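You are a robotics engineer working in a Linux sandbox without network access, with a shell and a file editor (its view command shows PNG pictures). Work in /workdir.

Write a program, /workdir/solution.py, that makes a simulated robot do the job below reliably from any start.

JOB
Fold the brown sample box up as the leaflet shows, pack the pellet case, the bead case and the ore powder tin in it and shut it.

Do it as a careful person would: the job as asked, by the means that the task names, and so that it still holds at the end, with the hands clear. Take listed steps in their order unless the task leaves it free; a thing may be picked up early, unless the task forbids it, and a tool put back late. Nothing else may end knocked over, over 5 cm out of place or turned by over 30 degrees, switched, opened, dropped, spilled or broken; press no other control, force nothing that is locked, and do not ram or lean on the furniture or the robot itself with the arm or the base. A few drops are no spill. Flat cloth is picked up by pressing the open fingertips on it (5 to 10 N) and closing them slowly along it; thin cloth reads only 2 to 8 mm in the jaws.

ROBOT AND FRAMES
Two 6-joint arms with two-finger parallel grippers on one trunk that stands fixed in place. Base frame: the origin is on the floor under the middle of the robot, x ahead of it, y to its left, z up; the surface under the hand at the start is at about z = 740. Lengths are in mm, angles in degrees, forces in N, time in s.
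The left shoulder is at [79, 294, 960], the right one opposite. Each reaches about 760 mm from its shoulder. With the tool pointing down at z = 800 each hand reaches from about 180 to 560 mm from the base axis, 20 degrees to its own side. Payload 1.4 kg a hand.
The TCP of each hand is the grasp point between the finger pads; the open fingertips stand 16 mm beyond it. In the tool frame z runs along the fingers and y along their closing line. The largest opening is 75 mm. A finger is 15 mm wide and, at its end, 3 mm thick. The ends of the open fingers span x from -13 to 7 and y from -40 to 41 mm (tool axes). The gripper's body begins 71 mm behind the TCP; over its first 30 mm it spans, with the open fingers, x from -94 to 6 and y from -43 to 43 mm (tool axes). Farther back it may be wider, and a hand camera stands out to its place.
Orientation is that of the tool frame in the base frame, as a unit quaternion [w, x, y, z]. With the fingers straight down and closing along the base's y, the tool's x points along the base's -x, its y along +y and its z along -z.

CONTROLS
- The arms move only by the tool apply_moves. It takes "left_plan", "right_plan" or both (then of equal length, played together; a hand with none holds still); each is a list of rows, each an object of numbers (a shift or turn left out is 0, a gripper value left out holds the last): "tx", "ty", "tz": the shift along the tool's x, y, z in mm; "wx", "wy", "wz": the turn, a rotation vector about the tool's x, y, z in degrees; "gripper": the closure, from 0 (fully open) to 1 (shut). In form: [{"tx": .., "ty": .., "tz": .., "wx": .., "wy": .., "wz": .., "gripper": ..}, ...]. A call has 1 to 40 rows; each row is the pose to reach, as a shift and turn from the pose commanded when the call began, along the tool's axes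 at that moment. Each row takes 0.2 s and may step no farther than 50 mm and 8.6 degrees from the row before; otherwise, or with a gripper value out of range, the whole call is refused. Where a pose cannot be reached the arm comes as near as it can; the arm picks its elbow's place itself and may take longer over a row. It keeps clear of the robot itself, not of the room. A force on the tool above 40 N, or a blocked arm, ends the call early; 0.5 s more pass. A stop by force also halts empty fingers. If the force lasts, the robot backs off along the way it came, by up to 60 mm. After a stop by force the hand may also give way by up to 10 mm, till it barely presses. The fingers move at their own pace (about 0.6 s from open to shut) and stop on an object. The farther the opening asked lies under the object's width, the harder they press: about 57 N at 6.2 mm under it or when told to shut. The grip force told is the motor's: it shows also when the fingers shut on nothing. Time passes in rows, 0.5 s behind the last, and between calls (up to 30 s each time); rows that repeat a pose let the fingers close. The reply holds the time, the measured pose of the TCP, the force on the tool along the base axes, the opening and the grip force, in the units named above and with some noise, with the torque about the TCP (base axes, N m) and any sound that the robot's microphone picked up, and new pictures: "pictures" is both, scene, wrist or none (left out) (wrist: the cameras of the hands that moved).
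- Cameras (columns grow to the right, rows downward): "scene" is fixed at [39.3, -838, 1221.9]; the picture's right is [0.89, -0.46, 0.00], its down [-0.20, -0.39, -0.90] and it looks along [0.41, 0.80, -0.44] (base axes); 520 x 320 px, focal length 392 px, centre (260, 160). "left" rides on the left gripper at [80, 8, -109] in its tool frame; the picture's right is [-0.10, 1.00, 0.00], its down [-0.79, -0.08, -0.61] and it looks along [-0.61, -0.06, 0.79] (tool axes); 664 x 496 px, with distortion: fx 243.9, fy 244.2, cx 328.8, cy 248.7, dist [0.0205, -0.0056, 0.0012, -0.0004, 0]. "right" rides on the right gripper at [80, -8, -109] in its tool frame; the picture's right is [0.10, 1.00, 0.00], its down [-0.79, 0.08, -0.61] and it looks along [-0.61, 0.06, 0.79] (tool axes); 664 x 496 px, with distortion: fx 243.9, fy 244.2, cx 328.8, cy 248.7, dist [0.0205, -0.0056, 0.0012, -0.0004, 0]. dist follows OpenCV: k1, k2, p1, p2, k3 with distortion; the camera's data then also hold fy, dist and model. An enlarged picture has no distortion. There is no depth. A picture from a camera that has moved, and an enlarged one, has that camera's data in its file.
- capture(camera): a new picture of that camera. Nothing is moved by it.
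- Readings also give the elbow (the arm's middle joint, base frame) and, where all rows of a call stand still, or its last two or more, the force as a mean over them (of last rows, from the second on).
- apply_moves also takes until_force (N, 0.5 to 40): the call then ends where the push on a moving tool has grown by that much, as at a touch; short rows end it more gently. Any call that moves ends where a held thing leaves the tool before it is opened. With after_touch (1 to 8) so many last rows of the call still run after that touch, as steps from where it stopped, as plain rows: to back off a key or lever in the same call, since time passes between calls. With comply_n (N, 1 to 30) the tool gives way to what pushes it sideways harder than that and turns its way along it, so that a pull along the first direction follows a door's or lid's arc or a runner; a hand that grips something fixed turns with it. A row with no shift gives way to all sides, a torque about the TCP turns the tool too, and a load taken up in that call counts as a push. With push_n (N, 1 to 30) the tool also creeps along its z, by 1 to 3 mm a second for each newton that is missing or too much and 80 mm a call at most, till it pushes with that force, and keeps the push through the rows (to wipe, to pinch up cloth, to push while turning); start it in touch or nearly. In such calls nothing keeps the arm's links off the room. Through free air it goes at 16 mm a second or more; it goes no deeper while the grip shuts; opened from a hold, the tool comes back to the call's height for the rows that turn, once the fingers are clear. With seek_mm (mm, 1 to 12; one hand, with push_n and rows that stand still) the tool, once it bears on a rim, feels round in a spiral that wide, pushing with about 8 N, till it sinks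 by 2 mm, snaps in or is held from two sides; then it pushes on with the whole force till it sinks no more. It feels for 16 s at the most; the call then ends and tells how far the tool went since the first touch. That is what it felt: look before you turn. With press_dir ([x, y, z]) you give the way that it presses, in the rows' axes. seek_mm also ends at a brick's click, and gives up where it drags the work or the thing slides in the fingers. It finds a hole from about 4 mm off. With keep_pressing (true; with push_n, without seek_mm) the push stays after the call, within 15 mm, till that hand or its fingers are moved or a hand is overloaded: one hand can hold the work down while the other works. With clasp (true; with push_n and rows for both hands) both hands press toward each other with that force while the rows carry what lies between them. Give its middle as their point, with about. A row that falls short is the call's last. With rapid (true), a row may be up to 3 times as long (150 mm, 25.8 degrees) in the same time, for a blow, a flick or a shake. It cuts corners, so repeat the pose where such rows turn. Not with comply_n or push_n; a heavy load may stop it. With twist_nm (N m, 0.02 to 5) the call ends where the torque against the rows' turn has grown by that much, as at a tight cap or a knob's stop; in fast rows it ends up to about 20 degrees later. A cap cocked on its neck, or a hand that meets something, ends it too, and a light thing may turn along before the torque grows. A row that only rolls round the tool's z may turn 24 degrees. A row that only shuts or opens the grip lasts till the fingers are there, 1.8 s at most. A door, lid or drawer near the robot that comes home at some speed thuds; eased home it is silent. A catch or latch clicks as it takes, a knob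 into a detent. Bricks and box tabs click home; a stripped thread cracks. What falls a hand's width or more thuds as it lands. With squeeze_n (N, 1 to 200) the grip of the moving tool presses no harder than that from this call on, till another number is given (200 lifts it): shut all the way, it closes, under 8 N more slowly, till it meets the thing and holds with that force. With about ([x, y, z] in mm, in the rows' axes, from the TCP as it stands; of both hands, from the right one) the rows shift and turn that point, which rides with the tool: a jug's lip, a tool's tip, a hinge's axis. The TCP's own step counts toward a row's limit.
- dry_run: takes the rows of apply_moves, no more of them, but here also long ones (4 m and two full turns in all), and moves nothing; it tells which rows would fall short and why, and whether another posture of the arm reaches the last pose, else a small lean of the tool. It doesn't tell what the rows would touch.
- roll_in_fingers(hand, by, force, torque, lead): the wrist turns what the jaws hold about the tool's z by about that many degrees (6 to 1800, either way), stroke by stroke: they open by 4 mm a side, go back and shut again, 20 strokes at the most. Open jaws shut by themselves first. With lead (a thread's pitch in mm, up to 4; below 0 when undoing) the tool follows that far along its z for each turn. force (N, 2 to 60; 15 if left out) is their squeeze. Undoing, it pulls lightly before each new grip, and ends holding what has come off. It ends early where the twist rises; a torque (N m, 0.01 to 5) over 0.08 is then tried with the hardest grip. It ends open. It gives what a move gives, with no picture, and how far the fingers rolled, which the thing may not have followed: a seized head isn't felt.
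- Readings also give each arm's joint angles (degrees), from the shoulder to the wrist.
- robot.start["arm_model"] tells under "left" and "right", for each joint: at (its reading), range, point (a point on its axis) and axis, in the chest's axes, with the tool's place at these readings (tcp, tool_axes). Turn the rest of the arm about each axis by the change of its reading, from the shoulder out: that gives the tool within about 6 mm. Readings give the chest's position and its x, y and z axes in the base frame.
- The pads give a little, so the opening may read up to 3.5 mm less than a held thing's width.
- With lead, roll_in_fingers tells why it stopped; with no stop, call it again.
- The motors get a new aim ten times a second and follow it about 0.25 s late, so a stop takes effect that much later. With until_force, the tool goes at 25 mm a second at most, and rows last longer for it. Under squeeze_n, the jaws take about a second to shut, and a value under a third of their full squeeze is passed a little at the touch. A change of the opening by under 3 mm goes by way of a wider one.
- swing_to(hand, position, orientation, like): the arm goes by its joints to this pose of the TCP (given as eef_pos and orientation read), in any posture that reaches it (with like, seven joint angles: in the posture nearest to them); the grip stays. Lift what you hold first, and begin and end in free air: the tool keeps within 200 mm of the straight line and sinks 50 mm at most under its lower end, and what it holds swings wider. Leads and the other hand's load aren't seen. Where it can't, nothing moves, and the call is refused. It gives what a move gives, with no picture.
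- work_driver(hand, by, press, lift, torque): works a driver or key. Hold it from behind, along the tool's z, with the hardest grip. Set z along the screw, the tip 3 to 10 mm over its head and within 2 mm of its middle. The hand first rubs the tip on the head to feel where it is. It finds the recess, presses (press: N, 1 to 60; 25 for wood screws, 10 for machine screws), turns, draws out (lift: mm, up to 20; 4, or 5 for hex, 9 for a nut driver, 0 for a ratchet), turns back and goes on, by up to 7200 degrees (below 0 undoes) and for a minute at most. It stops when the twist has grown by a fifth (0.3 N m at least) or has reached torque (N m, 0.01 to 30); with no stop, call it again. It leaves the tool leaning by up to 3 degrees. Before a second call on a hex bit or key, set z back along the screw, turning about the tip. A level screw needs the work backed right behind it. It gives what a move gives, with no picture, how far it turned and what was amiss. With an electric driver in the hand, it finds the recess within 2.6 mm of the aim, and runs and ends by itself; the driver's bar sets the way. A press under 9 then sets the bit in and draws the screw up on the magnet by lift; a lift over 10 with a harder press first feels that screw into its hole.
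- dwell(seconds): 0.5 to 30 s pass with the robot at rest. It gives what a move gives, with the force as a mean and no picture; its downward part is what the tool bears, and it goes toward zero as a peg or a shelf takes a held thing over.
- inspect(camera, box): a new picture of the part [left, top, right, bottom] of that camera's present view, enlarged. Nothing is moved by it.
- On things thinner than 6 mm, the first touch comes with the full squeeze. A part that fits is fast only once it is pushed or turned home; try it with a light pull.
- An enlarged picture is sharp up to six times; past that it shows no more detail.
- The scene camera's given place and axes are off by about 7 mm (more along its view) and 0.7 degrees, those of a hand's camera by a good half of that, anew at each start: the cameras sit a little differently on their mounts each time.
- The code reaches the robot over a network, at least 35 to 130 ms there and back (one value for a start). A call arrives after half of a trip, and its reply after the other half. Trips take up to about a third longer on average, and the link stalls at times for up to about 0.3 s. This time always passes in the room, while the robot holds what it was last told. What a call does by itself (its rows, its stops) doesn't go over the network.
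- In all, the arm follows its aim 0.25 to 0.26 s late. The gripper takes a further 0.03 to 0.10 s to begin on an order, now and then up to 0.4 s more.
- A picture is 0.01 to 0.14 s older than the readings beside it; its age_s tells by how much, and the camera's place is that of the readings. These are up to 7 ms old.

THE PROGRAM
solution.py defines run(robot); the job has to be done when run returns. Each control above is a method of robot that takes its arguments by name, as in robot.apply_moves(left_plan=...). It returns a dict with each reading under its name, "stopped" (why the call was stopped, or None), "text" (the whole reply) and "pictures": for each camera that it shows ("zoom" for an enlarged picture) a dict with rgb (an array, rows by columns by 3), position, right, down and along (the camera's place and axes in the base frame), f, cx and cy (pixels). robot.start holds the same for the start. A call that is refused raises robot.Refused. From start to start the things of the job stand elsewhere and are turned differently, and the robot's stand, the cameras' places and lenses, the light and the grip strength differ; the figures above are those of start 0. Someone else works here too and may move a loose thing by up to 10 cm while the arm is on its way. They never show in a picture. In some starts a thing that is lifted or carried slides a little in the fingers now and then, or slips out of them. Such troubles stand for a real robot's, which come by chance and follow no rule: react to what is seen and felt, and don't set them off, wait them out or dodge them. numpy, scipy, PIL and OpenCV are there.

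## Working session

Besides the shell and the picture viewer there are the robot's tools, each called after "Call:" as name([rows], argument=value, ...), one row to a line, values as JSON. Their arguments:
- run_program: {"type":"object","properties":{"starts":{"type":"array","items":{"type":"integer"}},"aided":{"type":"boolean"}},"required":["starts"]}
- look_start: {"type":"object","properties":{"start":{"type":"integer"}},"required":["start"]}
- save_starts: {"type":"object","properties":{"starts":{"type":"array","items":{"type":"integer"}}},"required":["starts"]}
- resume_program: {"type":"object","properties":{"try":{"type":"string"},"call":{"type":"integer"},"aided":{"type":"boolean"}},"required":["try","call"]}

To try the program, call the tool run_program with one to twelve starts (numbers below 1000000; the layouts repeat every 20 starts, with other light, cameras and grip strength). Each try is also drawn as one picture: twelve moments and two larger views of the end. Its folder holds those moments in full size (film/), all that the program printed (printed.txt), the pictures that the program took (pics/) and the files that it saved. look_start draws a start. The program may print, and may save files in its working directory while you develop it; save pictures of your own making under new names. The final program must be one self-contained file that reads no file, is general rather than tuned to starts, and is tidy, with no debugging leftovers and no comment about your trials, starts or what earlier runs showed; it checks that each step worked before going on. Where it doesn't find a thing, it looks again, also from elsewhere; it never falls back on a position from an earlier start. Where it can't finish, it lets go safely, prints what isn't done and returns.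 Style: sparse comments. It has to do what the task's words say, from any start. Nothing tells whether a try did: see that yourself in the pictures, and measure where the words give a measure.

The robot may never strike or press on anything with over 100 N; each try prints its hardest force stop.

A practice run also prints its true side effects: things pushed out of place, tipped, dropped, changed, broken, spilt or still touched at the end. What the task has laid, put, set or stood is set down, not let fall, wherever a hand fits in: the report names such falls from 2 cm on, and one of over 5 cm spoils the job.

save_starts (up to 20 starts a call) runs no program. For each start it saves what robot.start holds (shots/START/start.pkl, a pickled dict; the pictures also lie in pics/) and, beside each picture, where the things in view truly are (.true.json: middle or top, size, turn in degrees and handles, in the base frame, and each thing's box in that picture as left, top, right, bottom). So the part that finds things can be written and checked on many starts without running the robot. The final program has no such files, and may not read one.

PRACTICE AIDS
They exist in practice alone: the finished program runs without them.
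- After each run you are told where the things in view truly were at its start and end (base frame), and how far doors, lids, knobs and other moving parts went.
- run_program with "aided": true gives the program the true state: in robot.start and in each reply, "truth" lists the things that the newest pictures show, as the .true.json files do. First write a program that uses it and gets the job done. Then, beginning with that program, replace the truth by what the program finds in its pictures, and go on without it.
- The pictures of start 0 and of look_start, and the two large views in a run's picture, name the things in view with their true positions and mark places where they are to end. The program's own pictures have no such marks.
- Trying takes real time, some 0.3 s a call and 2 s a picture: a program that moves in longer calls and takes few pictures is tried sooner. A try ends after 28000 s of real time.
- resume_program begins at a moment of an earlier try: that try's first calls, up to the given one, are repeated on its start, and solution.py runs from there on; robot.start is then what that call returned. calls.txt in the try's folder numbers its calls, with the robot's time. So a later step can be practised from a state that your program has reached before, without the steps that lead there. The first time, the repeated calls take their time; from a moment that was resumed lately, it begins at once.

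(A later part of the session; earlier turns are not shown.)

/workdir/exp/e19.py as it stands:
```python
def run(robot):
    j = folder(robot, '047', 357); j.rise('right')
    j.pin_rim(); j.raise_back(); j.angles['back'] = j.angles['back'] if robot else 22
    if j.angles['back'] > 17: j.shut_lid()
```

```bash
cd /workdir && cat src/a_geom.py src/b_view.py src/c_arm.py src/cb_box.py
```

```text
import re

import numpy as np
import cv2
from scipy.spatial.transform import Rotation
from scipy.optimize import least_squares
from scipy import ndimage

HANDS = ("left", "right")
X, Y, Z = np.eye(3)


def vec(*values):
    return np.array(values, float)


def unit(v):
    v = np.asarray(v, float)
    return v / np.linalg.norm(v)


def turn(vector):
    return cv2.Rodrigues(np.asarray(vector, float))[0]


def about(axis, degrees):
    return turn(unit(axis) * np.radians(degrees))


def turn_of(R):
    return Rotation.from_matrix(R).as_rotvec()


def pose(R=np.eye(3), p=(0, 0, 0)):
    T = np.eye(4)
    T[:3, :3], T[:3, 3] = R, p
    return T


def inverse(T):
    return pose(T[:3, :3].T, -T[:3, :3].T @ T[:3, 3])


def apply(T, points):
    return np.asarray(points, float) @ T[:3, :3].T + T[:3, 3]


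def hinge(point, axis, degrees):
    R = about(axis, degrees)
    return pose(R, np.asarray(point, float) - R @ point)


def blend(A, B, s):
    R = A[:3, :3] @ turn(s * turn_of(A[:3, :3].T @ B[:3, :3]))
    return pose(R, A[:3, 3] + s * (B[:3, 3] - A[:3, 3]))


def apart(A, B):
    return np.linalg.norm(A[:3, 3] - B[:3, 3]), np.degrees(np.linalg.norm(turn_of(A[:3, :3].T @ B[:3, :3])))


def read_pose(reply, hand):
    w, x, y, z = reply[hand + "_orientation"]
    return pose(Rotation.from_quat([x, y, z, w]).as_matrix(), reply[hand + "_eef_pos"])


def read_joints(reply, hand):
    return np.delete(np.array(reply[hand + "_joint angles"], float), 2)


class Chain:
    """Kinematics of one arm; joint angles in degrees."""

    def __init__(self, start, hand):
        model = start["arm_model"][hand]
        chest = np.array(start["chest position"], float)
        self.at, self.limits, self.points, self.axes = (
            np.delete(np.array(model[key], float), 2, axis=0) for key in ("at", "range", "point", "axis"))
        self.points += chest
        self.axes /= np.linalg.norm(self.axes, axis=1)[:, None]
        self.tool = pose(Rotation.from_matrix(np.array(model["tool_axes"]).T).as_matrix(), model["tcp"] + chest)

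    def forward(self, q):
        R, p = np.eye(3), np.zeros(3)
        points, axes = np.empty((6, 3)), np.empty((6, 3))
        for i, angle in enumerate(np.radians(q - self.at)):
            points[i], axes[i] = R @ self.points[i] + p, R @ self.axes[i]
            R = R @ turn(self.axes[i] * angle)
            p = points[i] - R @ self.points[i]
        return pose(R, p) @ self.tool, points, axes

    def jacobian(self, q):
        T, points, axes = self.forward(q)
        return T, np.vstack([np.cross(axes, T[:3, 3] - points).T, axes.T])

    def solve(self, goal, q, offset=0.0):
        """Joint angles for the goal, and the miss; at a joint's limit, the position counts more than the posture."""
        low, high = self.limits.T + offset + [[1.5], [-1.5]]
        q, weight = np.clip(q, low, high), vec(1, 1, 1, 60, 60, 60)
        for _ in range(40):
            T, J = self.jacobian(q)
            miss = weight * np.r_[goal[:3, 3] - T[:3, 3], turn_of(goal[:3, :3] @ T[:3, :3].T)]
            J = J * weight[:, None]
            for _ in range(2):
                step = np.degrees(np.linalg.solve(J.T @ J + 25 * np.eye(6), J.T @ miss))
                J[:, ((q <= low) & (step < 0)) | ((q >= high) & (step > 0))] = 0
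            if np.abs(step).max() < 0.003:
                break
            q = np.clip(q + step * min(1, 25 / np.abs(step).max()), low, high)
        return q, np.linalg.norm(miss)


class View:
    """A picture with its lens and the place that the readings give for its camera."""

    def __init__(self, picture):
        self.rgb = np.asarray(picture["rgb"], np.uint8)
        self.f = vec(picture["f"], picture.get("fy", picture["f"]))
        self.centre = vec(picture["cx"], picture["cy"]) - 0.5
        self.dist = np.array(picture.get("dist", np.zeros(5)), float)
        axes = np.column_stack([picture[key] for key in ("right", "down", "along")])
        self.pose = pose(Rotation.from_matrix(axes).as_matrix(), picture["position"])

    def pixels(self, points):
        """Pixels of points given in the camera's frame."""
        xy = np.clip(points[..., :2] / np.maximum(points[..., 2:], 1.0), -2, 2)
        x, y = xy[..., 0], xy[..., 1]
        k1, k2, p1, p2 = self.dist[:4]
        r2 = np.minimum(x * x + y * y, 3.5)
        gain = 1 + k1 * r2 + k2 * r2 * r2
        bent = np.stack([x * gain + 2 * p1 * x * y + p2 * (r2 + 2 * x * x),
                         y * gain + p1 * (r2 + 2 * y * y) + 2 * p2 * x * y], -1)
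        return np.where(points[..., 2:] > 1.0, bent * self.f + self.centre, -1e3)

    def project(self, points, camera=None):
        return self.pixels(apply(inverse(self.pose if camera is None else camera), points))

    def rays(self, pixels):
        K = np.array([[self.f[0], 0, self.centre[0]], [0, self.f[1], self.centre[1]], [0, 0, 1]])
        xy = cv2.undistortPoints(np.asarray(pixels, float).reshape(-1, 1, 2), K, self.dist).reshape(-1, 2)
        return np.column_stack([xy, np.ones(len(xy))])

    def on_level(self, pixels, height, camera=None):
        camera = self.pose if camera is None else camera
        rays = self.rays(pixels) @ camera[:3, :3].T
        return camera[:3, 3] + rays * (height - camera[2, 3]) / rays[:, 2:]

    def inside(self, pixels, margin=0):
        height, width = self.rgb.shape[:2]
        return ((pixels >= margin) & (pixels <= vec(width, height) - 1 - margin)).all(-1)


TABLE = 740.0
OPEN = 75.0
TIP = pose(p=(0, 0, 16))
MOUNT = {"left": pose(turn(np.radians((-28.45, -31.38, 91.78))), (80.0, 7.85, -109.3)),
         "right": pose(turn(np.radians((-30.57, -27.73, 81.11))), (80.2, -7.85, -109.7))}
STIFFNESS = np.radians(vec(80, 80, 80, 10, 10, 10))  # N m per degree
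FRICTION = vec(0.28, 0.8, 0.6, 0.5, 0.5, 0.45)  # degrees by which a joint trails its command
ERROR_SPREAD = np.array([
    (1.0, 1.0, 1.0, 2.5, 2.5, 2.5),  # joint zeros
    (2.5, 2.5, 5.0, 0.3, 0.3, 0.3),  # camera mount
    (3.0, 3.0, 3.0, 0.8, 0.8, 0.01),  # arm base
    (0.01, 0.08, 0.2, 0.4, 0.4, 0.01),  # sag per N m
    (0.1, 0.03, 0.03, 0.05, 0.1, 0.1),  # backlash
    (1.0, 1.0, 1.0, 1.0, 1.0, 0.5)])  # gain in percent
ERROR_MEAN = np.zeros((6, 6))
ERROR_MEAN[3] = (0, 0.08, 0.2, 0.4, 0.4, 0)
ERROR_MEAN[4] = (0.1, 0, 0, 0, 0.03, 0.05)

# Balls (x, y, z, radius) that cover one finger and the rest of the hand, in the tool frame.
FINGER_BALLS = np.array([(3, 0, 13, 3), (-3, 0, 13, 3), (2, 1, 4, 4), (-10, 1, 4, 4), (2, 2, -6, 4), (-19, 1, -6, 4),
                         (0, 4, -18, 6), (-15, 4, -18, 5), (-29, 2, -18, 4), (-2, 8, -32, 8), (-22, 7, -32, 7),
                         (-42, 4, -32, 6), (-5, 13, -49, 11), (-30, 12, -50, 11), (-60, 8, -48, 9), (-88, 8, -56, 9)], float)
HAND_BALLS = np.array([(x, y, -72, 15) for x in (-9, -34, -58, -83) for y in (-27, 0, 27)]
                      + [(-44, 0, z, 31) for z in (-100, -130, -160)] + [(-85, 0, -98, 16)]
                      + [(x, 0, -122, 7) for x in (0, 20, 40, 60)] + [(88, 0, -120, 24)], float)


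def nudge(x):
    return pose(turn(np.radians(x[3:6])), x[:3])


class Way:
    """A waypoint: the fingertips' pose, the opening, and the force (N) and moment (N m) to exert there."""

    def __init__(self, T, width=None, force=(0, 0, 0), moment=(0, 0, 0)):
        self.T, self.width, self.force, self.moment = T, width, vec(*force), vec(*moment)

    def toward(self, other, s):
        return Way(blend(self.T, other.T, s), self.width if other.width is None else other.width,
                   self.force + s * (other.force - self.force), self.moment + s * (other.moment - self.moment))


class OutOfReach(Exception):
    pass


class Stopped(Exception):
    pass


class Arm:
    """One arm: where its fingertips truly are, and what to command so that they get somewhere."""

    def __init__(self, start, hand):
        self.hand = hand
        self.chain = Chain(start, hand)
        self.errors = ERROR_MEAN.copy()
        self.sent = self.wanted = self.chain.at.copy()
        self.heading = np.zeros(6)
        self.read(start)
        self.way = Way(self.tip(), self.width)

    def read(self, reply):
        self.q = read_joints(reply, self.hand)
        self.width = reply[self.hand + "_width"]
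        self.grip_force = reply[self.hand + "_grasp_force"]

    def weight_torque(self, q):
        T, points, axes = self.chain.forward(q)
        centres = np.array([points[0], (points[1] + points[2]) / 2, (points[2] + points[3]) / 2,
                            (points[3] + points[4]) / 2, points[5], apply(T, (-44, 0, -90))])
        weights = 0.00981 * vec(0, 1.4, 1.0, 0.45, 0.35, 0.6)
        beyond = np.triu(np.ones((6, 6))) * weights
        levers = beyond @ centres - beyond.sum(1)[:, None] * points
        return axes[:, 1] * levers[:, 0] - axes[:, 0] * levers[:, 1]

    def bend(self, q, heading, errors):
        middle = vec(20, 40, 80, 50, 90, 0)
        return errors[0] + errors[3] * self.weight_torque(q) - errors[4] * heading + errors[5] * (q - middle) / 100

    def stand(self, errors):
        shoulder = pose(p=self.chain.points[0])
        return shoulder @ nudge(errors[2]) @ inverse(shoulder)

    def tool(self, q, heading, errors):
        return self.stand(errors) @ self.chain.forward(q + self.bend(q, heading, errors))[0]

    def tip(self):
        lag = self.sent - self.q
        load = STIFFNESS * (lag - np.clip(lag, -FRICTION, FRICTION))
        return self.tool(self.q - self.errors[3] * load / 2, self.heading, self.errors) @ TIP

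    def mount(self, errors=None):
        return MOUNT[self.hand] @ nudge((self.errors if errors is None else errors)[1])

    def camera(self):
        return self.tip() @ inverse(TIP) @ self.mount()

    def joints_for(self, T, near):
        goal = inverse(self.stand(self.errors)) @ T @ inverse(TIP)
        bend = self.bend(near, np.zeros(6), self.errors)
        links, miss = self.chain.solve(goal, near + bend, bend)
        return links - self.bend(links - bend, np.zeros(6), self.errors), miss

    def balls(self, q, width):
        """Centres and radii of balls that cover the hand and forearm."""
        T, points, axes = self.chain.forward(q)
        finger = FINGER_BALLS + (0, width / 2, 0, 0)
        hand = np.vstack([finger, finger * (1, -1, 1, 1), HAND_BALLS])
        roll = apply(T, (-44, 0, -166))
        forearm = points[3] + np.linspace(0, 1, 8)[:, None] * (points[2] - points[3])
        centres = np.vstack([apply(T, hand[:, :3]), roll + 1.4 * (points[4] - roll), forearm])
        return centres, np.r_[hand[:, 3], 42, np.full(8, 40)]

    def push(self):
        """The force that the fingertips exert, from how far the joints lag behind their command."""
        T, points, axes = self.chain.forward(self.q)
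        levers = np.cross(axes, (T @ TIP)[:3, 3] - points) / 1000
        lag = self.sent - self.q
        return np.linalg.lstsq(levers / (STIFFNESS * FRICTION)[:, None], lag / FRICTION, rcond=None)[0]

    def command(self, q, way):
        """Joint command that brings the motors to q against friction and the force."""
        self.heading = np.clip(self.heading + (q - self.wanted) / 0.15, -1, 1)
        self.wanted = q
        T, points, axes = self.chain.forward(q)
        torque = np.cross(axes, (T @ TIP)[:3, 3] - points) @ way.force / 1000 + axes @ way.moment
        lead = torque * (1 / STIFFNESS + self.errors[3] / 2)
        lead /= max(1, np.abs(lead).max() / 9.5, abs(lead[1:4].sum()) / 17)  # more would count as a blocked arm
        low, high = self.chain.limits.T
        command = np.clip(q + FRICTION * self.heading + lead, low + 0.5, high - 0.5)
        shift, angle = apart(self.chain.forward(self.sent)[0], self.chain.forward(command)[0])
        return self.sent + (command - self.sent) / max(1, shift / 46, angle / 8)

    def halt(self):
        """After a stop the robot takes the measured pose as its command."""
        self.sent = self.wanted = self.q
        self.way = Way(self.tip(), self.way.width)


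class Body:
    """Both arms, moved by the true poses of their fingertips."""

    def __init__(self, robot):
        self.robot = robot
        self.arms = {hand: Arm(robot.start, hand) for hand in HANDS}
        self.heard = ""

    def take(self, reply):
        for arm in self.arms.values():
            arm.read(reply)
        self.heard += reply["text"]
        return reply

    def play(self, rows, **options):
        """rows: for each hand a list of (joint angles, waypoint)."""
        count = max(map(len, rows.values()))
        rows = {hand: some + some[-1:] * (count - len(some)) for hand, some in rows.items()}
        first = 0
        while first < count:
            plans = {}
            for hand, some in rows.items():
                arm = self.arms[hand]
                origin = inverse(arm.chain.forward(arm.sent)[0])
                plans[hand + "_plan"] = []
                for q, way in some[first:first + 40]:
                    arm.sent, arm.way = arm.command(q, way), way
                    step = origin @ arm.chain.forward(arm.sent)[0]
                    values = *step[:3, 3], *np.degrees(turn_of(step[:3, :3])), np.clip(1 - way.width / OPEN, 0, 1)
                    plans[hand + "_plan"].append(dict(zip(("tx", "ty", "tz", "wx", "wy", "wz", "gripper"), map(float, values))))
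            reply = self.take(self.robot.apply_moves(**plans, **options))
            if reply["stopped"] or "as far as" in reply["text"]:
                for hand in rows:
                    self.arms[hand].halt()
                if "left the tool" not in (reply["stopped"] or ""):
                    raise Stopped("an arm was held up")
                first += int(re.search(r"\d+", reply["stopped"])[0])
            else:
                first += 40
        return reply

    def move(self, speed=60, hold=0, **options):
        """Straight moves through the waypoints given as left= and right=, in step with each other."""
        paths = {hand: options.pop(hand) for hand in HANDS if hand in options}
        paths = {hand: path if isinstance(path, list) else [path] for hand, path in paths.items()}
        rows = {hand: [(self.arms[hand].wanted, self.arms[hand].way)] for hand in paths}
        for k in range(max(map(len, paths.values()))):
            legs = {hand: (rows[hand][-1][1], path[min(k, len(path) - 1)]) for hand, path in paths.items()}
            count = 1
            for a, b in legs.values():
                shift, angle = apart(a.T, b.T)
                count = max(count, shift / (0.2 * speed), angle / min(5, 0.1 * speed), np.linalg.norm(a.force - b.force) / 3)
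            count = int(np.ceil(count))
            for hand, (a, b) in legs.items():
                for s in np.arange(1, count + 1) / count:
                    way = a.toward(b, s)
                    q, miss = self.arms[hand].joints_for(way.T, rows[hand][-1][0])
                    if miss > 9:
                        raise OutOfReach(f"the {hand} hand cannot reach {way.T[:3, 3].round()} {q}")
                    rows[hand].append((q, way))
        return self.play({hand: some[1:] + some[-1:] * hold for hand, some in rows.items()}, **options)

    def swing(self, **goals):
        """Moves through free air, joint by joint, easing in and out."""
        rows = {}
        for hand, way in goals.items():
            arm = self.arms[hand]
            q, miss = min((arm.joints_for(way.T, np.r_[arm.wanted[:5], roll]) for roll in (-80, 0, 80)), key=lambda r: r[1])
            if miss > 9:
                raise OutOfReach(f"the {hand} hand cannot reach {way.T[:3, 3].round()} {q}")
            way = Way(way.T, arm.way.width if way.width is None else way.width)
            poses = [arm.chain.forward(arm.wanted + s * (q - arm.wanted))[0] for s in np.linspace(0, 1, 9)]
            shift, angle = 8 * np.max([apart(a, b) for a, b in zip(poses, poses[1:])], axis=0)
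            count = int(max(shift / 21, angle / 4)) + 3
            eased = (1 - np.cos(np.pi * np.arange(1, count + 1) / count)) / 2
            rows[hand] = [(arm.wanted + s * (q - arm.wanted), way) for s in eased]
        return self.play(rows)

    def look(self, camera):
        view = View(self.robot.capture(camera=camera)["pictures"][camera])
        if camera in HANDS:
            view.pose = self.arms[camera].camera()
        return view


CARD = 2.9
# The box frame: origin under the floor's middle, x away from the robot, y toward the front wall.
# For each panel of the flat blank: its parent, a point of its crease, the way outward from there, its corners.
PANELS = {
    "floor": (None, (0, 0), (1, 0), [(84.4, -89.3), (84.4, 89.3), (-84.4, 89.3), (-84.4, -89.3)]),
    "front": ("floor", (0, 89.3), (0, 1), [(86, 89.3), (86, 142.6), (-86, 142.6), (-86, 89.3)]),
    "top": ("front", (0, 142.6), (0, 1), [(81, 142.6), (81, 148.6), (-81, 148.6), (-81, 142.6)]),
    "inner": ("top", (0, 148.6), (0, 1), [(80.9, 148.6), (78.1, 199.2), (-78.1, 199.2), (-80.9, 148.6)]),
    "back": ("floor", (0, -89.3), (0, -1), [(-86, -89.3), (-86, -142.7), (86, -142.7), (86, -89.3)]),
    "lid": ("back", (0, -142.7), (0, -1), [(-78.6, -142.7), (-78.6, -310), (78.6, -310), (78.6, -142.7)]),
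    "flap": ("lid", (0, -310), (0, -1), [(-74.2, -310), (-62.8, -353.5), (62.8, -353.5), (74.2, -310)])}
SIDES = {"far": 1, "near": -1}
ENDS = {"front": 1, "back": -1}
for side, u in SIDES.items():
    PANELS[side + " side"] = ("floor", (u * 84.4, 0), (u, 0),
                              (vec((84.4, -85.5), (136.5, -85.5), (136.5, 85.5), (84.4, 85.5)) * (u, 1))[::u])
    PANELS[side + " wing"] = ("lid", (u * 78.6, -241), (u, 0),
                              (vec((78.6, -302.8), (124, -284.8), (124, -197.5), (118.1, -185), (109.4, -170),
                                   (97.8, -156), (86, -149), (78.6, -149)) * (u, 1))[::u])
    for end, v in ENDS.items():
        PANELS[f"{side} {end} ear"] = (side + " side", (u * 111, v * 85.5), (0, v),
                                       (vec((134.6, 85.5), (134.6, 125.2), (124.5, 145.2), (87.5, 145.2),
                                            (87.5, 85.5)) * (u, v))[::u * v])


def flat_crease(name):
    """A crease's frame in the flat blank: x outward over the panel, y along the crease, z up."""
    _, point, outward, _ = PANELS[name]
    return pose(np.column_stack([(*outward, 0), np.cross(Z, (*outward, 0)), Z]), (*point, CARD / 2))


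def folded(name, angles):
    """Takes a panel's points from the flat blank to where the folds put them."""
    parent = PANELS[name][0]
    if parent is None:
        return np.eye(4)
    crease = flat_crease(name)
    return folded(parent, angles) @ hinge(crease[:3, 3], -crease[:3, 1], angles.get(name, 0))
```

```bash
cd /workdir && cat src/d_calib.py src/e_job.py
```

```text
# Half of the flat blank's outline in the box frame (origin under the floor's middle, y toward the front wall).
HALF_OUTLINE = np.array([
    (0, 199.2), (28, 199.2), (31, 202.1), (63, 202.1), (66, 199.2), (78.1, 199.2), (80.9, 148.6), (81, 143), (87, 143),
    (87.5, 145.2), (124.5, 145.2), (134.6, 125.2), (134.6, 85.5), (136.5, 85.5), (136.5, -85.5), (134.6, -85.5),
    (134.6, -125.2), (124.5, -145.2), (87.5, -145.2), (86, -149), (97.8, -156), (109.4, -170), (118.1, -185),
    (124, -197.5), (124, -284.8), (80, -302.3), (80, -309), (74.5, -309), (62.8, -353.5), (0, -353.5)])
OUTLINE = np.vstack([HALF_OUTLINE, HALF_OUTLINE[-2:0:-1] * (-1, 1)])
# One finger's outline as its hand camera sees it, in the tool frame with the jaws shut.
FINGER_OUTLINE = np.array([(6.81, 22.82, -51), (6.37, 6.99, -12.17), (6.08, 2.35, 15.19), (5.26, -0.04, 15.61),
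                           (-6.79, -0.44, 14.52), (-46.21, 1.57, -31)])


def along_edges(corners, spacing, margin=3.0):
    """Points along a closed polygon, with the direction of their edges."""
    points, directions = [], []
    for a, b in zip(corners, np.roll(corners, -1, axis=0)):
        length = np.linalg.norm(b - a)
        if length > 2 * margin + 2:
            for s in np.linspace(margin, length - margin, max(2, int(length / spacing))):
                points.append(a + s * unit(b - a))
                directions.append(unit(b - a))
    return np.array(points), np.array(directions)


def across(view, camera, points, directions, reach):
    """Colour profiles across projected edges: pixels, normals, offsets along the normals, colours."""
    pixels = view.project(points, camera)
    tangents = view.project(points + directions, camera) - pixels
    tangents /= np.linalg.norm(tangents, axis=1, keepdims=True) + 1e-9
    normals = np.column_stack([-tangents[:, 1], tangents[:, 0]])
    offsets = np.arange(-reach - 4, reach + 4.01, 0.25)
    image, colours = view.rgb.astype(np.float32), 0
    for side in (-1, 0, 1):
        at = (pixels[:, None] + normals[:, None] * offsets[:, None] + side * tangents[:, None]).astype(np.float32)
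        colours = colours + cv2.remap(image, at[..., 0], at[..., 1], cv2.INTER_LINEAR, borderMode=cv2.BORDER_REPLICATE) / 3
    return pixels, normals, offsets, colours


def is_card(rgb):
    r, g, b = np.moveaxis(np.asarray(rgb, float) + 3, -1, 0)
    return (r > 45) & (r > 1.08 * g) & (r < 1.7 * g) & (g > 1.12 * b) & (r > 1.4 * b) & (r / g < 1.15 * g / b)


def measure_mount(arm, view):
    """The hand camera's offset on its mount, from the open fingers' outline, with the root of its information."""
    points, directions = [], []
    for side in (-1, 1):
        corners = (FINGER_OUTLINE + (0, arm.width / 2, 0)) * (1, side, 1)
        for a, b, shares in zip(corners, corners[1:], (np.linspace(0.15, 0.92, 14), np.linspace(0.1, 0.9, 10), [0.5] * 3,
                                                       (0.3, 0.5, 0.7), np.linspace(0.1, 0.9, 10))):
            points += [a + s * (b - a) for s in shares]
            directions += [side * unit(b - a)] * len(shares)
    points, directions, x = np.array(points), np.array(directions), np.zeros(6)
    every = np.arange(len(points))
    for reach in (12, 6, 3, 2):
        pixels, normals, offsets, colours = across(view, MOUNT[arm.hand] @ nudge(x), points, directions, reach)
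        slope = ndimage.gaussian_filter1d(colours.mean(2), 3, axis=1, order=1)
        best = slope[:, 16:-16].argmax(1) + 16
        found, good = pixels + normals * offsets[best, None], slope[every, best] > 1.0

        def misfit(x):
            gaps = ((view.project(points, MOUNT[arm.hand] @ nudge(x)) - found) * normals).sum(1)
            return np.r_[gaps[good] / 0.3, x / ERROR_SPREAD[1]]
        x = least_squares(misfit, x, loss="soft_l1").x
    return x


def search_blank(views):
    """The flat blank's rough place, by matching its shape to the brown in the pictures."""
    cell = 6.0
    xs, ys = np.arange(-200, 1000, cell), np.arange(-1000, 600, cell)
    grid = np.stack(np.meshgrid(xs, ys, [TABLE], indexing="ij"), -1)[:, :, 0]
    evidence = np.zeros(grid.shape[:2], np.float32)
    for view in views:
        pixels = view.project(grid).astype(np.float32)
        colours = cv2.remap(cv2.GaussianBlur(view.rgb, (0, 0), 1), pixels[..., 0], pixels[..., 1], cv2.INTER_LINEAR)
        evidence += np.where(is_card(colours), 1, -1.0 * (colours.max(2) > 60))
    best = (-np.inf, None)
    for yaw in range(-60, 61, 3):
        shape = np.zeros((141, 141), np.uint8)
        cv2.fillPoly(shape, [np.round((OUTLINE @ about(Z, yaw)[:2, :2].T)[:, ::-1] / cell + 70).astype(np.int32)], 1)
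        kernel = 2 * shape.astype(np.float32) - cv2.dilate(shape, np.ones((11, 11), np.uint8))
        score = cv2.filter2D(evidence, -1, kernel, borderType=cv2.BORDER_CONSTANT) / shape.sum()
        i, j = np.unravel_index(score.argmax(), score.shape)
        if score[i, j] > best[0]:
            best = score[i, j], pose(about(Z, yaw), (xs[i], ys[j], TABLE))
    return best


def camera_over_blank(view, guess):
    """The camera's pose in the flat blank's frame, with its covariance, or None."""
    flat, directions = along_edges(OUTLINE, 4)
    directions = np.column_stack([directions, np.zeros(len(flat))])
    near = ((guess[:2, 3] - flat) * np.cross(Z, directions)[:, :2]).sum(1) > 0
    points = np.column_stack([flat, np.where(near, CARD / 2, CARD)])
    every, x = np.arange(len(points)), np.zeros(6)
    for reach in (30, 20, 12, 6, 3, 2):
        pixels, normals, offsets, colours = across(view, guess @ nudge(x), points, directions, reach)
        slope = ndimage.gaussian_filter1d(colours[..., 0] - colours[..., 1], 4, axis=1, order=1)
        inner, outer = np.roll(colours, -14, axis=1), np.roll(colours, 14, axis=1)
        slope *= is_card(inner) & (outer[..., 1] > 1.1 * outer[..., 0] + 2)
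        best = slope[:, 16:-16].argmax(1) + 16
        found, good = pixels + normals * offsets[best, None], (slope[every, best] > 1.0) & view.inside(pixels, 6)
        if good.sum() < 50:
            return None

        def misfit(x):
            gaps = ((view.project(points, guess @ nudge(x)) - found) * normals).sum(1)
            return np.r_[(gaps / np.where(near, 1.0, 0.35))[good], x / vec(20, 20, 20, 5, 5, 5) * max(1, reach / 2)]
        fit = least_squares(misfit, x, loss="soft_l1")
        x = fit.x
    if np.median(np.abs(fit.fun)) > 1:
        return None
    return guess @ nudge(x), 4 * np.linalg.inv(fit.jac.T @ fit.jac)


def on_table(x):
    return pose(about(Z, x[2]), (x[0], x[1], TABLE))


def table_place(T):
    return vec(T[0, 3], T[1, 3], np.degrees(np.arctan2(T[1, 0], T[0, 0])))


class Calibration:
    """Fits both arms' errors and the blank's places to all pictures of the flat blank."""

    def __init__(self, arms):
        self.arms, self.sights, self.mounts, self.places = arms, [], [], []

    def add(self, hand, view):
        arm = self.arms[hand]
        seen = camera_over_blank(view, inverse(on_table(self.places[-1])) @ arm.camera())
        if arm.width > 60:
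            self.mounts.append((hand, measure_mount(arm, view)))
        if seen:
            spread = seen[1] + np.diag(vec(0.25, 0.25, 0.25, 0.06, 0.06, 0.06) ** 2)
            self.sights.append((hand, arm.q, arm.heading, len(self.places) - 1, seen[0], np.linalg.inv(np.linalg.cholesky(spread))))
        return bool(seen)

    def solve(self):
        tips = vec((0, -OPEN / 2, 16), (0, OPEN / 2, 16))
        mounts = {hand: np.median([x for h, x in self.mounts if h == hand], axis=0) for hand, _ in self.mounts}

        def unpack(x):
            return dict(zip(HANDS, ERROR_MEAN + x[:72].reshape(2, 6, 6) * ERROR_SPREAD)), x[72:].reshape(-1, 3)

        def misfit(x):
            errors, places = unpack(x)
            parts = [x[:72], (places - self.places).ravel() / 100]
            for hand, q, heading, place, seen, weight in self.sights:
                arm = self.arms[hand]
                gap = inverse(on_table(places[place]) @ seen) @ arm.tool(q, heading, errors[hand]) @ arm.mount(errors[hand])
                parts.append(weight @ np.r_[gap[:3, 3], np.degrees(cv2.Rodrigues(gap[:3, :3])[0][:, 0])])
            for hand, seen in mounts.items():
                gap = apply(inverse(self.arms[hand].mount(errors[hand])), tips) - apply(inverse(MOUNT[hand] @ nudge(seen)), tips)
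                parts.append((gap / (0.3, 0.3, 0.8)).ravel())
            return np.concatenate(parts)

        known = [(self.arms[hand].errors - ERROR_MEAN) / ERROR_SPREAD for hand in HANDS]
        fit = least_squares(misfit, np.r_[np.ravel(known), np.ravel(self.places)], method="lm", ftol=1e-3)
        errors, places = unpack(fit.x)
        self.places = list(places)
        for hand in HANDS:
            self.arms[hand].errors = errors[hand]
        self.fit = fit.fun
        return on_table(places[-1])


def aim(yaw=0.0, lean=0.0, toward=0.0):
    """Fingers down with the hand's body toward yaw, then leaning so that they point toward a heading."""
    return about(np.cross(-Z, about(Z, toward) @ X), lean) @ about(Z, yaw) @ np.diag([-1.0, 1.0, -1.0])


class Job:
    def __init__(self, robot):
        self.body = Body(robot)
        self.arms = self.body.arms
        self.calibration = Calibration(self.arms)
        self.scene = View(robot.start["pictures"]["scene"])
        self.box = None

    def at(self, point, R, width=None, force=(0, 0, 0)):
        """A waypoint given in the box frame."""
        return Way(self.box @ pose(R, point), width, self.box[:3, :3] @ force)

    def find_blank(self):
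        views = {name: View(picture) for name, picture in self.body.robot.start["pictures"].items()}
        score, self.box = search_blank(views.values())
        self.calibration.places.append(table_place(self.box))
        for hand in HANDS:
            log(score, self.calibration.add(hand, views[hand]))
        self.box = self.calibration.solve()

    def survey(self, stations):
        for goals in stations:
            self.body.swing(**goals)
            for hand in goals:
                log(self.calibration.add(hand, self.body.look(hand)))
        self.box = self.calibration.solve()

    def relocate_flat(self, hand):
        view = self.body.look(hand)
        seen = camera_over_blank(view, inverse(self.box) @ view.pose)
        T = view.pose @ inverse(seen[0])
        self.box = on_table(table_place(T))
        log('box', table_place(T), T[2])
```

```bash
cd /workdir && cat exp/dev.py tools/mk.sh tools/pre.py tools/out.sh tools/lib.py exp/e14.py exp/e15.py exp/e17.py exp/e3.py
```

```text
import pickle, json, time, builtins, os, traceback
np.set_printoptions(precision=1, suppress=True, linewidth=220)
def log(*a):
    with open('out.txt', 'a') as f: builtins.print(*a, file=f)
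SHORT = {'right side':'Rs','left side':'Ls','right front ear':'Rfe','left front ear':'Lfe','right back ear':'Rbe','left back ear':'Lbe','front wall':'fw','wall top':'top','inner wall':'iw','back wall':'bw','lid':'lid','right lid wing':'Rw','left lid wing':'Lw','lid flap':'flap'}
def truth(r):
    t = r.get('truth') or []
    t = t['things'] if isinstance(t, dict) else t
    return {x['name'].replace('brown sample box ', '').replace('brown sample ', ''): x for x in t}
class Spy:
    def __init__(self, robot, n=0):
        self._r, self.n, self.start, self.Refused, self.truth, self.last = robot, n, robot.start, robot.Refused, truth(robot.start), robot.start
    def __getattr__(self, name):
        if name.startswith('_'): raise AttributeError(name)
        def call(**kw):
            r = getattr(self._r, name)(**kw)
            self.n += 1
            if 'time_s' in r:
                self.last = r
                other = [l for l in r['text'].split('\n') if not l.startswith(('left_', 'right_', 'chest', 'time_s', 'stops so far', 'stopped in')) and 'joints allow' not in l]
                if other or r['stopped']: log(f'   #{self.n} >>', (r['stopped'] or '')[:200], other)
            if r.get('pictures'):
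                self.fresh = truth(r); self.truth.update(self.fresh)
            return r
        return call
def mark(job, name=None):
    spy = job.body.robot; job.body.robot = None; job.scene.rgb = job.scene.rgb[:, :, :0]
    with open(f'state_{spy.n}.pkl', 'wb') as f: f.write(dumps(job))
    job.body.robot = spy
    if name: log(f'== mark {name}: call {spy.n}, t={spy.last.get("time_s")}')
def plain(o, memo):
    if isinstance(o, dict): return {k: plain(v, memo) for k, v in o.items()}
    if isinstance(o, (list, tuple)): return type(o)(plain(v, memo) for v in o)
    if type(o).__name__ in globals() and hasattr(o, '__dict__'):
        if id(o) not in memo:
            memo[id(o)] = d = {'__c': type(o).__name__}
            d['d'] = plain(o.__dict__, memo)
        return memo[id(o)]
    return o
def rich(o, memo):
    if isinstance(o, dict) and '__c' in o:
        if id(o) not in memo:
            memo[id(o)] = x = object.__new__(globals()[o['__c']]); x.__dict__.update(rich(o['d'], memo))
        return memo[id(o)]
    if isinstance(o, dict): return {k: rich(v, memo) for k, v in o.items()}
    if isinstance(o, (list, tuple)): return type(o)(rich(v, memo) for v in o)
    return o
def dumps(o): return pickle.dumps(plain(o, {}))
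def loads(path): return rich(pickle.load(open(path, 'rb')), {})
def resume(robot, run, n):
    import glob
    job = loads(glob.glob(f'/workdir/runs/{run}*/state_{n}.pkl')[0])
    job.body.robot = Spy(robot, n)
    return job
def show(job, h, tag=''):
    a = job.body.arms[h]; Bi = inverse(job.box); T = Bi @ a.tip(); W = Bi @ a.way.T
    log(f'#{job.body.robot.n}', tag, h[0], 'tip', T[:3, 3], 'err', T[:3, 3] - W[:3, 3], 'rot', np.degrees(turn_of(T[:3, :3] @ W[:3, :3].T)), 'push', Bi[:3, :3] @ a.push(), 'w', a.width, 'ft', round(np.linalg.norm(job.body.robot.last[h + '_ft_force'])))
def angles(job, cam='scene', tag='', half=150, at=(0, 0, 30)):
    spy = job.body.robot
    if cam == 'scene':
        c = job.scene.project(apply(job.box, at)); r = half * job.scene.f[0] / np.linalg.norm(job.box[:3, 3] - job.scene.pose[:3, 3])
        spy.inspect(camera='scene', box=[max(0, int(c[0] - r * 1.6)), max(0, int(c[1] - r)), min(520, int(c[0] + r * 1.6)), min(320, int(c[1] + r))])
    elif cam: spy.capture(camera=cam)
    t = spy.fresh; b = t.get('box', {})
    log(f'   #{spy.n}', tag, 't', spy.last.get('time_s'), 'box', b.get('centre'), b.get('yaw'), b.get('tilt'), ' '.join(f'{s}={t[k]["now"]:.0f}' for k, s in SHORT.items() if k in t and abs(t[k]['now']) > 0.5))
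def state(spy):
    t = spy.fresh; b = t.get('box', {})
    return f't {spy.last.get("time_s")} box {b.get("centre")} {b.get("yaw")} {b.get("tilt")} ' + ' '.join(f'{s}={t[k]["now"]:g}' for k, s in SHORT.items() if k in t and abs(t[k]['now']) > 0.4)
def peek(job, cam, hand=None, off=(0, 0, 0), half=45, tag=''):
    spy = job.body.robot; hand = hand or cam
    p = apply(inverse(job.arms[cam].camera()) @ job.arms[hand].tip(), off)
    c = np.clip(p[:2] / p[2] * 244 + (329, 249), (half * 1.33, half), (663 - half * 1.33, 495 - half))
    spy.inspect(camera=cam, box=[int(c[0] - half * 1.33), int(c[1] - half), int(c[0] + half * 1.33), int(c[1] + half)])
    log(f'   #{spy.n}', tag, state(spy)); mark(job)
def finger(job, point, R, width, side=-1, force=(0, 0, 0)):
    w = job.at(vec(*point) - side * R[:, 1] * width / 2, R, width, force)
    w.moment = np.cross(w.T[:3, 1] * side * width / 2000, w.force)
    return w
def showf(job, h, side=-1, tag=''):
    a = job.body.arms[h]; Bi = inverse(job.box); T = Bi @ a.tip(); W = Bi @ a.way.T; o = (0, side * a.width / 2, 0)
    log(f'#{job.body.robot.n}', tag, h[0], 'fin', apply(T, o), 'err', apply(T, o) - apply(W, o), 'rot', np.degrees(turn_of(T[:3, :3] @ W[:3, :3].T)), 'push', Bi[:3, :3] @ a.push(), 'w', a.width, 'ft', round(np.linalg.norm(job.body.robot.last[h + '_ft_force'])))
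Way.moment = np.zeros(3)
def true_box(job, off=(4.3, -2.3)):
    b = job.body.robot.truth['box']; job.box = on_table(vec(b['centre'][0] + off[0], b['centre'][1] + off[1], b['yaw'] + 180))
NAMES = {n: n.replace('far', 'left').replace('near', 'right').replace('wing', 'lid wing') for n in PANELS if n != 'floor'}
NAMES.update(front='front wall', top='wall top', inner='inner wall', back='back wall', flap='lid flap')
def true_observe(job, *hands, hinges=()):
    spy = job.body.robot
    for h in hands:
        v = job.body.look(h)
        rec = dict(view=plain(v, {}), hand=h, box=job.box, angles=dict(job.angles), hinges=hinges, truth=dict(spy.truth), fresh=list(spy.fresh), balls=[a.balls(a.q, a.width) for a in job.arms.values()], tips=[(a.tip(), a.width) for a in job.arms.values()])
        pickle.dump(rec, open(f'obs_{spy.n}.pkl', 'wb'))
    true_box(job); job.angles.update({n: spy.truth[t]['now'] for n, t in NAMES.items() if t in spy.truth})
    log(f'   #{spy.n} OBS', state(spy)); mark(job)
def folder(robot, run, n):
    j = resume(robot, run, n); j.__class__ = Folder
    if not hasattr(j, 'angles'): j.angles = {n: 0.0 for n in NAMES}
    return j
Folder.observe = lambda *a, **k: true_observe(*a, **k)
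def moved(job):
    b = job.body.robot.truth.get('box')
    return b and np.hypot(b['centre'][0] + 4 - job.box[0, 3], b['centre'][1] - 2 - job.box[1, 3]) > 25
#!/bin/bash
cd /workdir; cat src/*.py exp/dev.py exp/$1.py > solution.py; python3 -m py_compile solution.py; date +%T
# kinematic pre-check: python3 tools/pre.py eN [leaflet foot x]
import sys
exec(open('/workdir/tools/lib.py').read())
exec(compile(open(f'/workdir/exp/{sys.argv[1]}.py').read(),sys.argv[1],'exec'))
FOOT=float(sys.argv[2]) if len(sys.argv)>2 else 560
true_box=log=show=showf=peek=angles=mark=lambda *a,**k:None
class Fake:
    Refused=ValueError; n=0; truth={k:dict(now=15) for k in SHORT}
    def __init__(s,job): s.j=job; s.q={h:a.sent.copy() for h,a in job.arms.items()}; s.w={h:a.width for h,a in job.arms.items()}
    def apply_moves(s,**kw):
        A=s.j.arms; plans={h:kw[h+'_plan'] for h in HANDS if h+'_plan' in kw}; O={h:A[h].chain.forward(s.q[h])[0] for h in plans}; P=dict(O); g=[]
        for k in range(len(list(plans.values())[0])):
            for h,p in plans.items():
                r=p[k]; T=O[h]@nudge([r[x] for x in ('tx','ty','tz','wx','wy','wz')]); d=apart(T,P[h]); P[h]=T
                if d[0]>50 or d[1]>8.6: print('  STEP',h,d)
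                s.q[h],m=A[h].chain.solve(T,s.q[h]); s.w[h]=75*(1-r['gripper'])
            B=[A[h].balls(s.q[h],s.w[h]) for h in HANDS]
            g.append((gap_arms(*B),min(map(gap_platform,B)),min(gap_leaflet(b,FOOT) for b in B)))
        s.n+=1; g=np.min(g,0)
        ln=[f.lineno for f in traceback.extract_stack() if f.filename==sys.argv[1] or 'f_fold' in f.filename]
        if (g<(15,22,10)).any(): print('line',ln,'arms/platform/leaflet',g)
        r=dict(stopped=None,text='')
        for h in HANDS: r.update({h+'_joint angles':np.insert(A[h].wanted,2,0),h+'_width':s.w[h] or 60,h+'_grasp_force':20})
        s.r=r; return r
    def dwell(s,**k): return s.r
def resume(robot,run,n):
    j=loads(glob.glob(f'/workdir/runs/{run}*/state_{n}.pkl')[0]); j.body.robot=Fake(j); return j
_cmd=Arm.command; worst={}
def cmd(a,q,way):
    c=_cmd(a,q,way); d=apart(a.chain.forward(q)[0],a.chain.forward(c)[0]); m=max(d[0]/125,d[1]/21,np.abs(c-q).max()/10.3)
    ln=tuple(f.lineno for f in traceback.extract_stack() if f.filename==sys.argv[1])
    if m>max(1,worst.get(ln,0)): worst[ln]=m
    return c
Arm.command=cmd
def true_observe(j,*h,hinges=()):
    for n in hinges:
        k=seen[n]=seen.get(n,-1)+1
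        j.angles[n]=75 if n.endswith(' ear') else 46 if n=='front' else (0,33,68,92)[min(k,3)]
seen={}
_jf=Arm.joints_for
def jf(a,T,near):
    q,m=_jf(a,T,near); st=traceback.extract_stack()
    ln=tuple(f.lineno for f in st if f.filename==sys.argv[1] or 'f_fold' in f.filename)
    if st[-2].name=='move' and m>max(1,worst.get(ln,0)): worst[ln]=round(float(m),1)
    return q,m
Arm.joints_for=jf
run(None); print('checked; leads over limit:',worst)
#!/bin/bash
cd /workdir; d=$(ls -d runs/* | sort | tail -1); echo $d $(date +%T); cat $d/out.txt; rm -f pics/m.png; n=$(ls $d/pics/*${1:-zoom}.png 2>/dev/null| wc -l); [ $n -gt 0 ] && python3 tools/mont.py pics/m.png ${2:-4} $(ls $d/pics/*${1:-zoom}.png | tail -${3:-16}); true
import glob
for f in sorted(glob.glob('/workdir/src/*.py'))+['/workdir/exp/dev.py']: exec(compile(open(f).read(),f,'exec'))
def start(s): return pickle.load(open(f'/workdir/shots/{s}/start.pkl','rb'))
def things(s):
    th={}
    for c in ['scene','right','left']:
        for t in json.load(open(f'/workdir/shots/{s}/pics/000_{c}.true.json'))['things']: th[t['name'].replace('brown sample ','')]=t
    return th
log=print
def gap_arms(a,b):
    return (np.linalg.norm(a[0][:,None]-b[0][None],axis=2)-a[1][:,None]-b[1][None]).min()
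def gap_platform(a):
    d=np.maximum(np.maximum(vec(-200,-440,790)-a[0],a[0]-vec(160,440,850)),0)
    return (np.linalg.norm(d,axis=1)-a[1]).min()
def gap_leaflet(a,foot):
    return ((vec(foot,0,740)-a[0])@unit((290,0,-136))-a[1]).min()
def run(robot):
    j = folder(robot, '024', 51); j.stand_up('far side', 55)
    if abs(j.box[0, 3] - 385) > 12: j.slide(on_table((385, -135, table_place(j.box)[2])), dict(right=((0, 0), aim(0))))
    j.stand_up('near side', 55)
    j.body.swing(right=j.at((0, -150, 85), aim(90, 42, 90), 0))
    for side in SIDES:
        j.hold_side('left', side, 55); j.fold_ear('right', side, 'back', 168); j.release_side('left', side)
    j.body.swing(left=j.at((0, 150, 85), aim(-90, 42, -90), 0)); j.observe('left')
    for side in SIDES:
        j.hold_side('right', side, -30); j.fold_ear('left', side, 'front', 145)
        if side == 'far': j.release_side('right', side)
    j.roll_over(); angles(j)
def run(robot):
    j = folder(robot, '031', 170)
    j.release_side('right', 'near'); j.hold_side('right', 'far', -30)
    j.raise_front()
    held = j.arms['right'].way; S = pose(p=(0, 40, 0))
    j.go('right', [Way(held.T), Way(S @ held.T), Way(S @ held.T, force=held.force)]); j.box = S @ j.box; j.observe('left')
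    j.roll_over()
def run(robot):
    j = folder(robot, '041', 279)
    for n in ('near wing', 'flap'):
        j.stand_up(n, 80)
    j.park('right'); j.observe('right'); angles(j, half=200, at=(0, -120, 30))
def run(robot):
    j = Job(Spy(robot)); t0 = time.process_time()
    j.find_blank(); log(table_place(j.box), time.process_time() - t0)
    at = j.at
    j.survey([dict(left=at((-20, 130, 110), aim(-50)), right=at((-20, -150, 120), aim(10))),
              dict(left=at((-20, 100, 70), aim(-110)), right=at((0, -220, 90), aim(80))),
              dict(left=at((0, 100, 90), aim(20)), right=at((0, -200, 60), aim(-70))),
              dict(left=at((0, 50, 40), aim(-60, 30, -60)), right=at((0, -170, 60), aim(30, 30, 30))),
              dict(left=at((20, 90, 50), aim(-50, 25, 10)), right=at((-20, -120, 70), aim(20, 25, 100)))])
    np.set_printoptions(precision=2)
    log(table_place(j.box), time.process_time() - t0, j.body.robot.truth['box'])
    for h in HANDS: log(j.arms[h].errors, j.arms[h].friction, j.arms[h].droop); log(np.array([t[0] * t[1] for t in j.arms[h].trails])); show(j, h)
    log(np.sqrt((j.calibration.fit[75:].reshape(-1, 6) ** 2).mean(1)))
    for h in HANDS: log(np.median([x for hh, x in j.calibration.mounts if hh == h], 0), np.std([x for hh, x in j.calibration.mounts if hh == h], 0))
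    mark(j, 'cal')
    np.set_printoptions(precision=1)
    b = j.body
    RL = aim(-60, 25, -70); RR = aim(90, 25, 0)
    b.swing(left=at((0, 50, 20), RL, 0), right=at((-146, -30, 20), RR, 0))
    b.move(left=[at((0, 50, 3), RL), at((0, 50, 3), RL, force=(0, 0, -18))], right=at((-146, -30, 5), RR), speed=30); show(j, 'left'); show(j, 'right')
    b.move(right=at((-146, -30, 0), RR, force=(0, 0, -1)), speed=15); show(j, 'right')
    b.move(right=at((-138, -30, 0), RR, force=(1, 0, -1)), speed=15); show(j, 'right')
    b.move(right=at((-138, -30, 0), RR, force=(4, 0, 0)), speed=15); show(j, 'right'); angles(j, half=90, at=(-80, 0, 30))
    for a in (10, 20, 35, 50, 70, 90):
        c, s = np.cos(np.radians(a)), np.sin(np.radians(a))
        f = 4 if a < 40 else 1
        b.move(right=at((-84.4 - 53.5 * c, -30, 53.5 * s if a < 40 else 35), RR, force=(f, 0, 0)), speed=15); show(j, 'right', a); angles(j, half=90, at=(-80, 0, 30))
    b.move(right=at((-150, -30, 40), RR)); angles(j, half=90, at=(-80, 0, 30))
    for k in (3, 10, 30):
        b.robot.dwell(seconds=k); angles(j, half=90, at=(-80, 0, 30))
```

```bash
cd /workdir && sed -i 's/pin_rim()/hold_front()/' exp/e19.py && python3 tools/pre.py e19
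```

```text
line [3, 223, 31] arms/platform/leaflet [-26.4 140.7  76.2]
line [3, 224, 31] arms/platform/leaflet [-18.8 141.8  76.2]
checked; leads over limit: {(3, 223, 31): 4.0, (3, 224, 31): 1.6, (4, 236, 31): 6.6}
```

```bash
cd /workdir && for v in "60, 70, 80, 90" "60, 70, 80, 85" "60, 70, 80"; do sed -i -E "s/for back in \(60, 70, 80[0-9, ]*\)\], speed=90\); show/for back in ($v)], speed=90); show/" src/f_fold.py; echo $v; python3 tools/pre.py e19; done; cat runs/050*/out.txt | sed 's/Rs=.*iw=[0-9.]*//' | head -40
```

```text
60, 70, 80, 90
line [3, 223, 31] arms/platform/leaflet [-19.8 140.7  76.2]
line [3, 224, 31] arms/platform/leaflet [ -4.6 141.8  76.2]
checked; leads over limit: {(4, 236, 31): 6.6}
60, 70, 80, 85
line [3, 223, 31] arms/platform/leaflet [ -9.1 140.7  76.2]
line [3, 224, 31] arms/platform/leaflet [  3.8 141.8  76.2]
checked; leads over limit: {(4, 236, 31): 6.6}
60, 70, 80
line [3, 223, 31] arms/platform/leaflet [  1.2 140.7  76.2]
line [3, 224, 31] arms/platform/leaflet [  1.2 141.8  76.2]
checked; leads over limit: {(4, 236, 31): 6.6}
#360 pin l tip [-14.7  21.6   4.5] err [ 0.3 -0.4  0.6] rot [-0.2 -0.3 -0.4] push [ -0.4  -0.9 -13.6] w 0.2 ft 15
#363  r tip [ -13.2 -221.5  176.7] err [-3.2 -5.5 -6.7] rot [ 0.4  0.9 -0.8] push [-2.7  5.4  5.3] w 2.2 ft 3
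   #364  t 685.6 box [393.0, -92.0, 741.0] -179.0 0  lid=13.8 Rw=85.3 Lw=91.5 flap=87
   #365 >>  ['the right forearm leant on something, up to 13 N']
#365  r tip [ -9.7 -85.9 234.3] err [  0.3 -21.1  -2.9] rot [ 3.2  1.6 -2.4] push [-4.  13.9 13.8] w 2.2 ft 14
#365  l tip [-14.8  21.4   4.8] err [ 0.2 -0.6  0.9] rot [-1.1  0.5 -0.2] push [ -0.6  -1.1 -15.5] w 0.0 ft 15
   #366  t 688.6 box [394.0, -91.0, 742.0] -179.0 0  bw=80.1 lid=8.8 Rw=85.3 flap=49.4
   #367  t 688.6 box [394.0, -91.0, 742.0] -179.0 0  bw=80 lid=9 Rw=85 flap=49
   #368 >>  ['the right forearm leant on something, up to 12 N']
   #369 OBS t 692.6 box [395.0, -92.0, 741.0] -178.0 0  bw=21.4 Rw=85.3 flap=84.4
#373 105 r tip [ -0.4 -58.7 188.6] err [-0.4 -0.4 -3.3] rot [1.2 0.1 0.1] push [-0.   3.  -3.3] w 0.0 ft 5
   #374  t 709.5 box [395.0, -92.0, 741.0] -178.0 0  bw=90.5 lid=13.5 Rw=85.3 Lw=91.5 flap=84.4
   #375 >>  ['the left forearm leant on something, up to 7 N']
#375 125 r tip [ -0.5 -23.9 175.3] err [ -0.5 -10.2   2.9] rot [ 1.   0.8 -0.8] push [  2.6   9.8 -10.5] w 0.0 ft 11
   #376  t 711.1 box [395.0, -92.0, 741.0] -178.0 0  bw=90.5 lid=28.6 Rw=85.3 Lw=91.5 flap=87
   #377 >>  ['the left forearm leant on something, up to 6 N']
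#378 140 r tip [ -1.9  13.6 143.7] err [-1.9 -0.1 -4.7] rot [0.8 0.9 0.1] push [ 0.5  2.  -3.7] w 0.0 ft 5
   #379  t 716.4 box [394.0, 74.0, 741.0] 179.0 0  bw=58.3 lid=13.6 Rw=85.2 Lw=91.5 flap=87.2
#380 155 r tip [ -3.6  32.6 111. ] err [-3.6 -1.2 -7.3] rot [0.3 1.3 0.1] push [ 0.5  2.1 -4.8] w 0.0 ft 5
   #381  t 717.9 box [396.0, 122.0, 741.0] 178.0 0  bw=50.6 lid=13.1 Rw=85.2 Lw=91.5 flap=87.2
#382 162 r tip [-5.1 37.1 94.8] err [-5.1 -3.2 -7.9] rot [0.1 1.6 0. ] push [ 0.6  2.2 -5.5] w 0.0 ft 3
   #383  t 718.9 box [396.0, 155.0, 741.0] 178.0 0  bw=43.8 lid=11.7 Rw=85.2 Lw=91.5 flap=87.3
#384 168 r tip [-4.1 40.5 80.4] err [-4.1 -3.9 -8.5] rot [-0.4  1.3 -0. ] push [ 0.4  1.7 -4.6] w 0.0 ft 3
   #385  t 720.0 box [397.0, 179.0, 741.0] 179.0 0  bw=38.3 lid=11.1 Rw=85.2 Lw=91.5 flap=87.5
#386 174 r tip [-3.2 38.9 65. ] err [-3.2 -8.  -9.7] rot [-1.   1.5 -0.3] push [ 0.4  2.6 -5.8] w 0.0 ft 4
   #387  t 721.0 box [397.0, 195.0, 741.0] 179.0 0 Rs=88.7 Ls=90.2 Rbe=87.8 Lbe=87.8 top=80.1 bw=31.7 lid=12.4 Rw=85.2 Lw=91.5 flap=94.7
#388 180 r tip [-3.4 38.  50.4] err [ -3.4 -10.   -9.9] rot [-1.1  1.3 -0.5] push [ 0.1  2.5 -6.2] w 0.0 ft 3
   #389  t 722.1 box [396.0, 209.0, 742.0] 180.0 0 Rs=88.7 Ls=90.2 Rbe=87.7 Lbe=87.7 top=80.1 bw=28.3 lid=10.5 Rw=85.2 Lw=91.5 flap=97
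#390 6 r tip [-8.4 33.6 38.8] err [ -8.4 -14.4 -19.5] rot [-3.2  2.2 -0.6] push [-0.2  1.5 -5.1] w 0.0 ft 3
   #391  t 723.0 box [396.0, 217.0, 742.0] 179.0 0  bw=26.3 lid=8 Rw=85.2 Lw=91.5 flap=95.5
#392 14 r tip [-26.7  15.7  11.8] err [-26.7 -32.3 -46.5] rot [-8.6  5.7 -0.6] push [-0.5  0.4 -4.6] w 0.0 ft 2
   #393  t 724.2 box [398.0, 223.0, 750.0] 176.0 5 Rs=88.7 Ls=90.2 Rbe=87.7 Lbe=87.7 top=80.1 bw=24.8 lid=7.2 Rw=85.2 Lw=91.5 flap=90.4
   #395 OBS t 728.5 box [398.0, 225.0, 750.0] 177.0 5 Rs=88.7 Ls=90.2 Rbe=87.7 Lbe=87.7 top=80.1 bw=29 lid=9.6 Rw=85.2 Lw=91.4 flap=89.4
```

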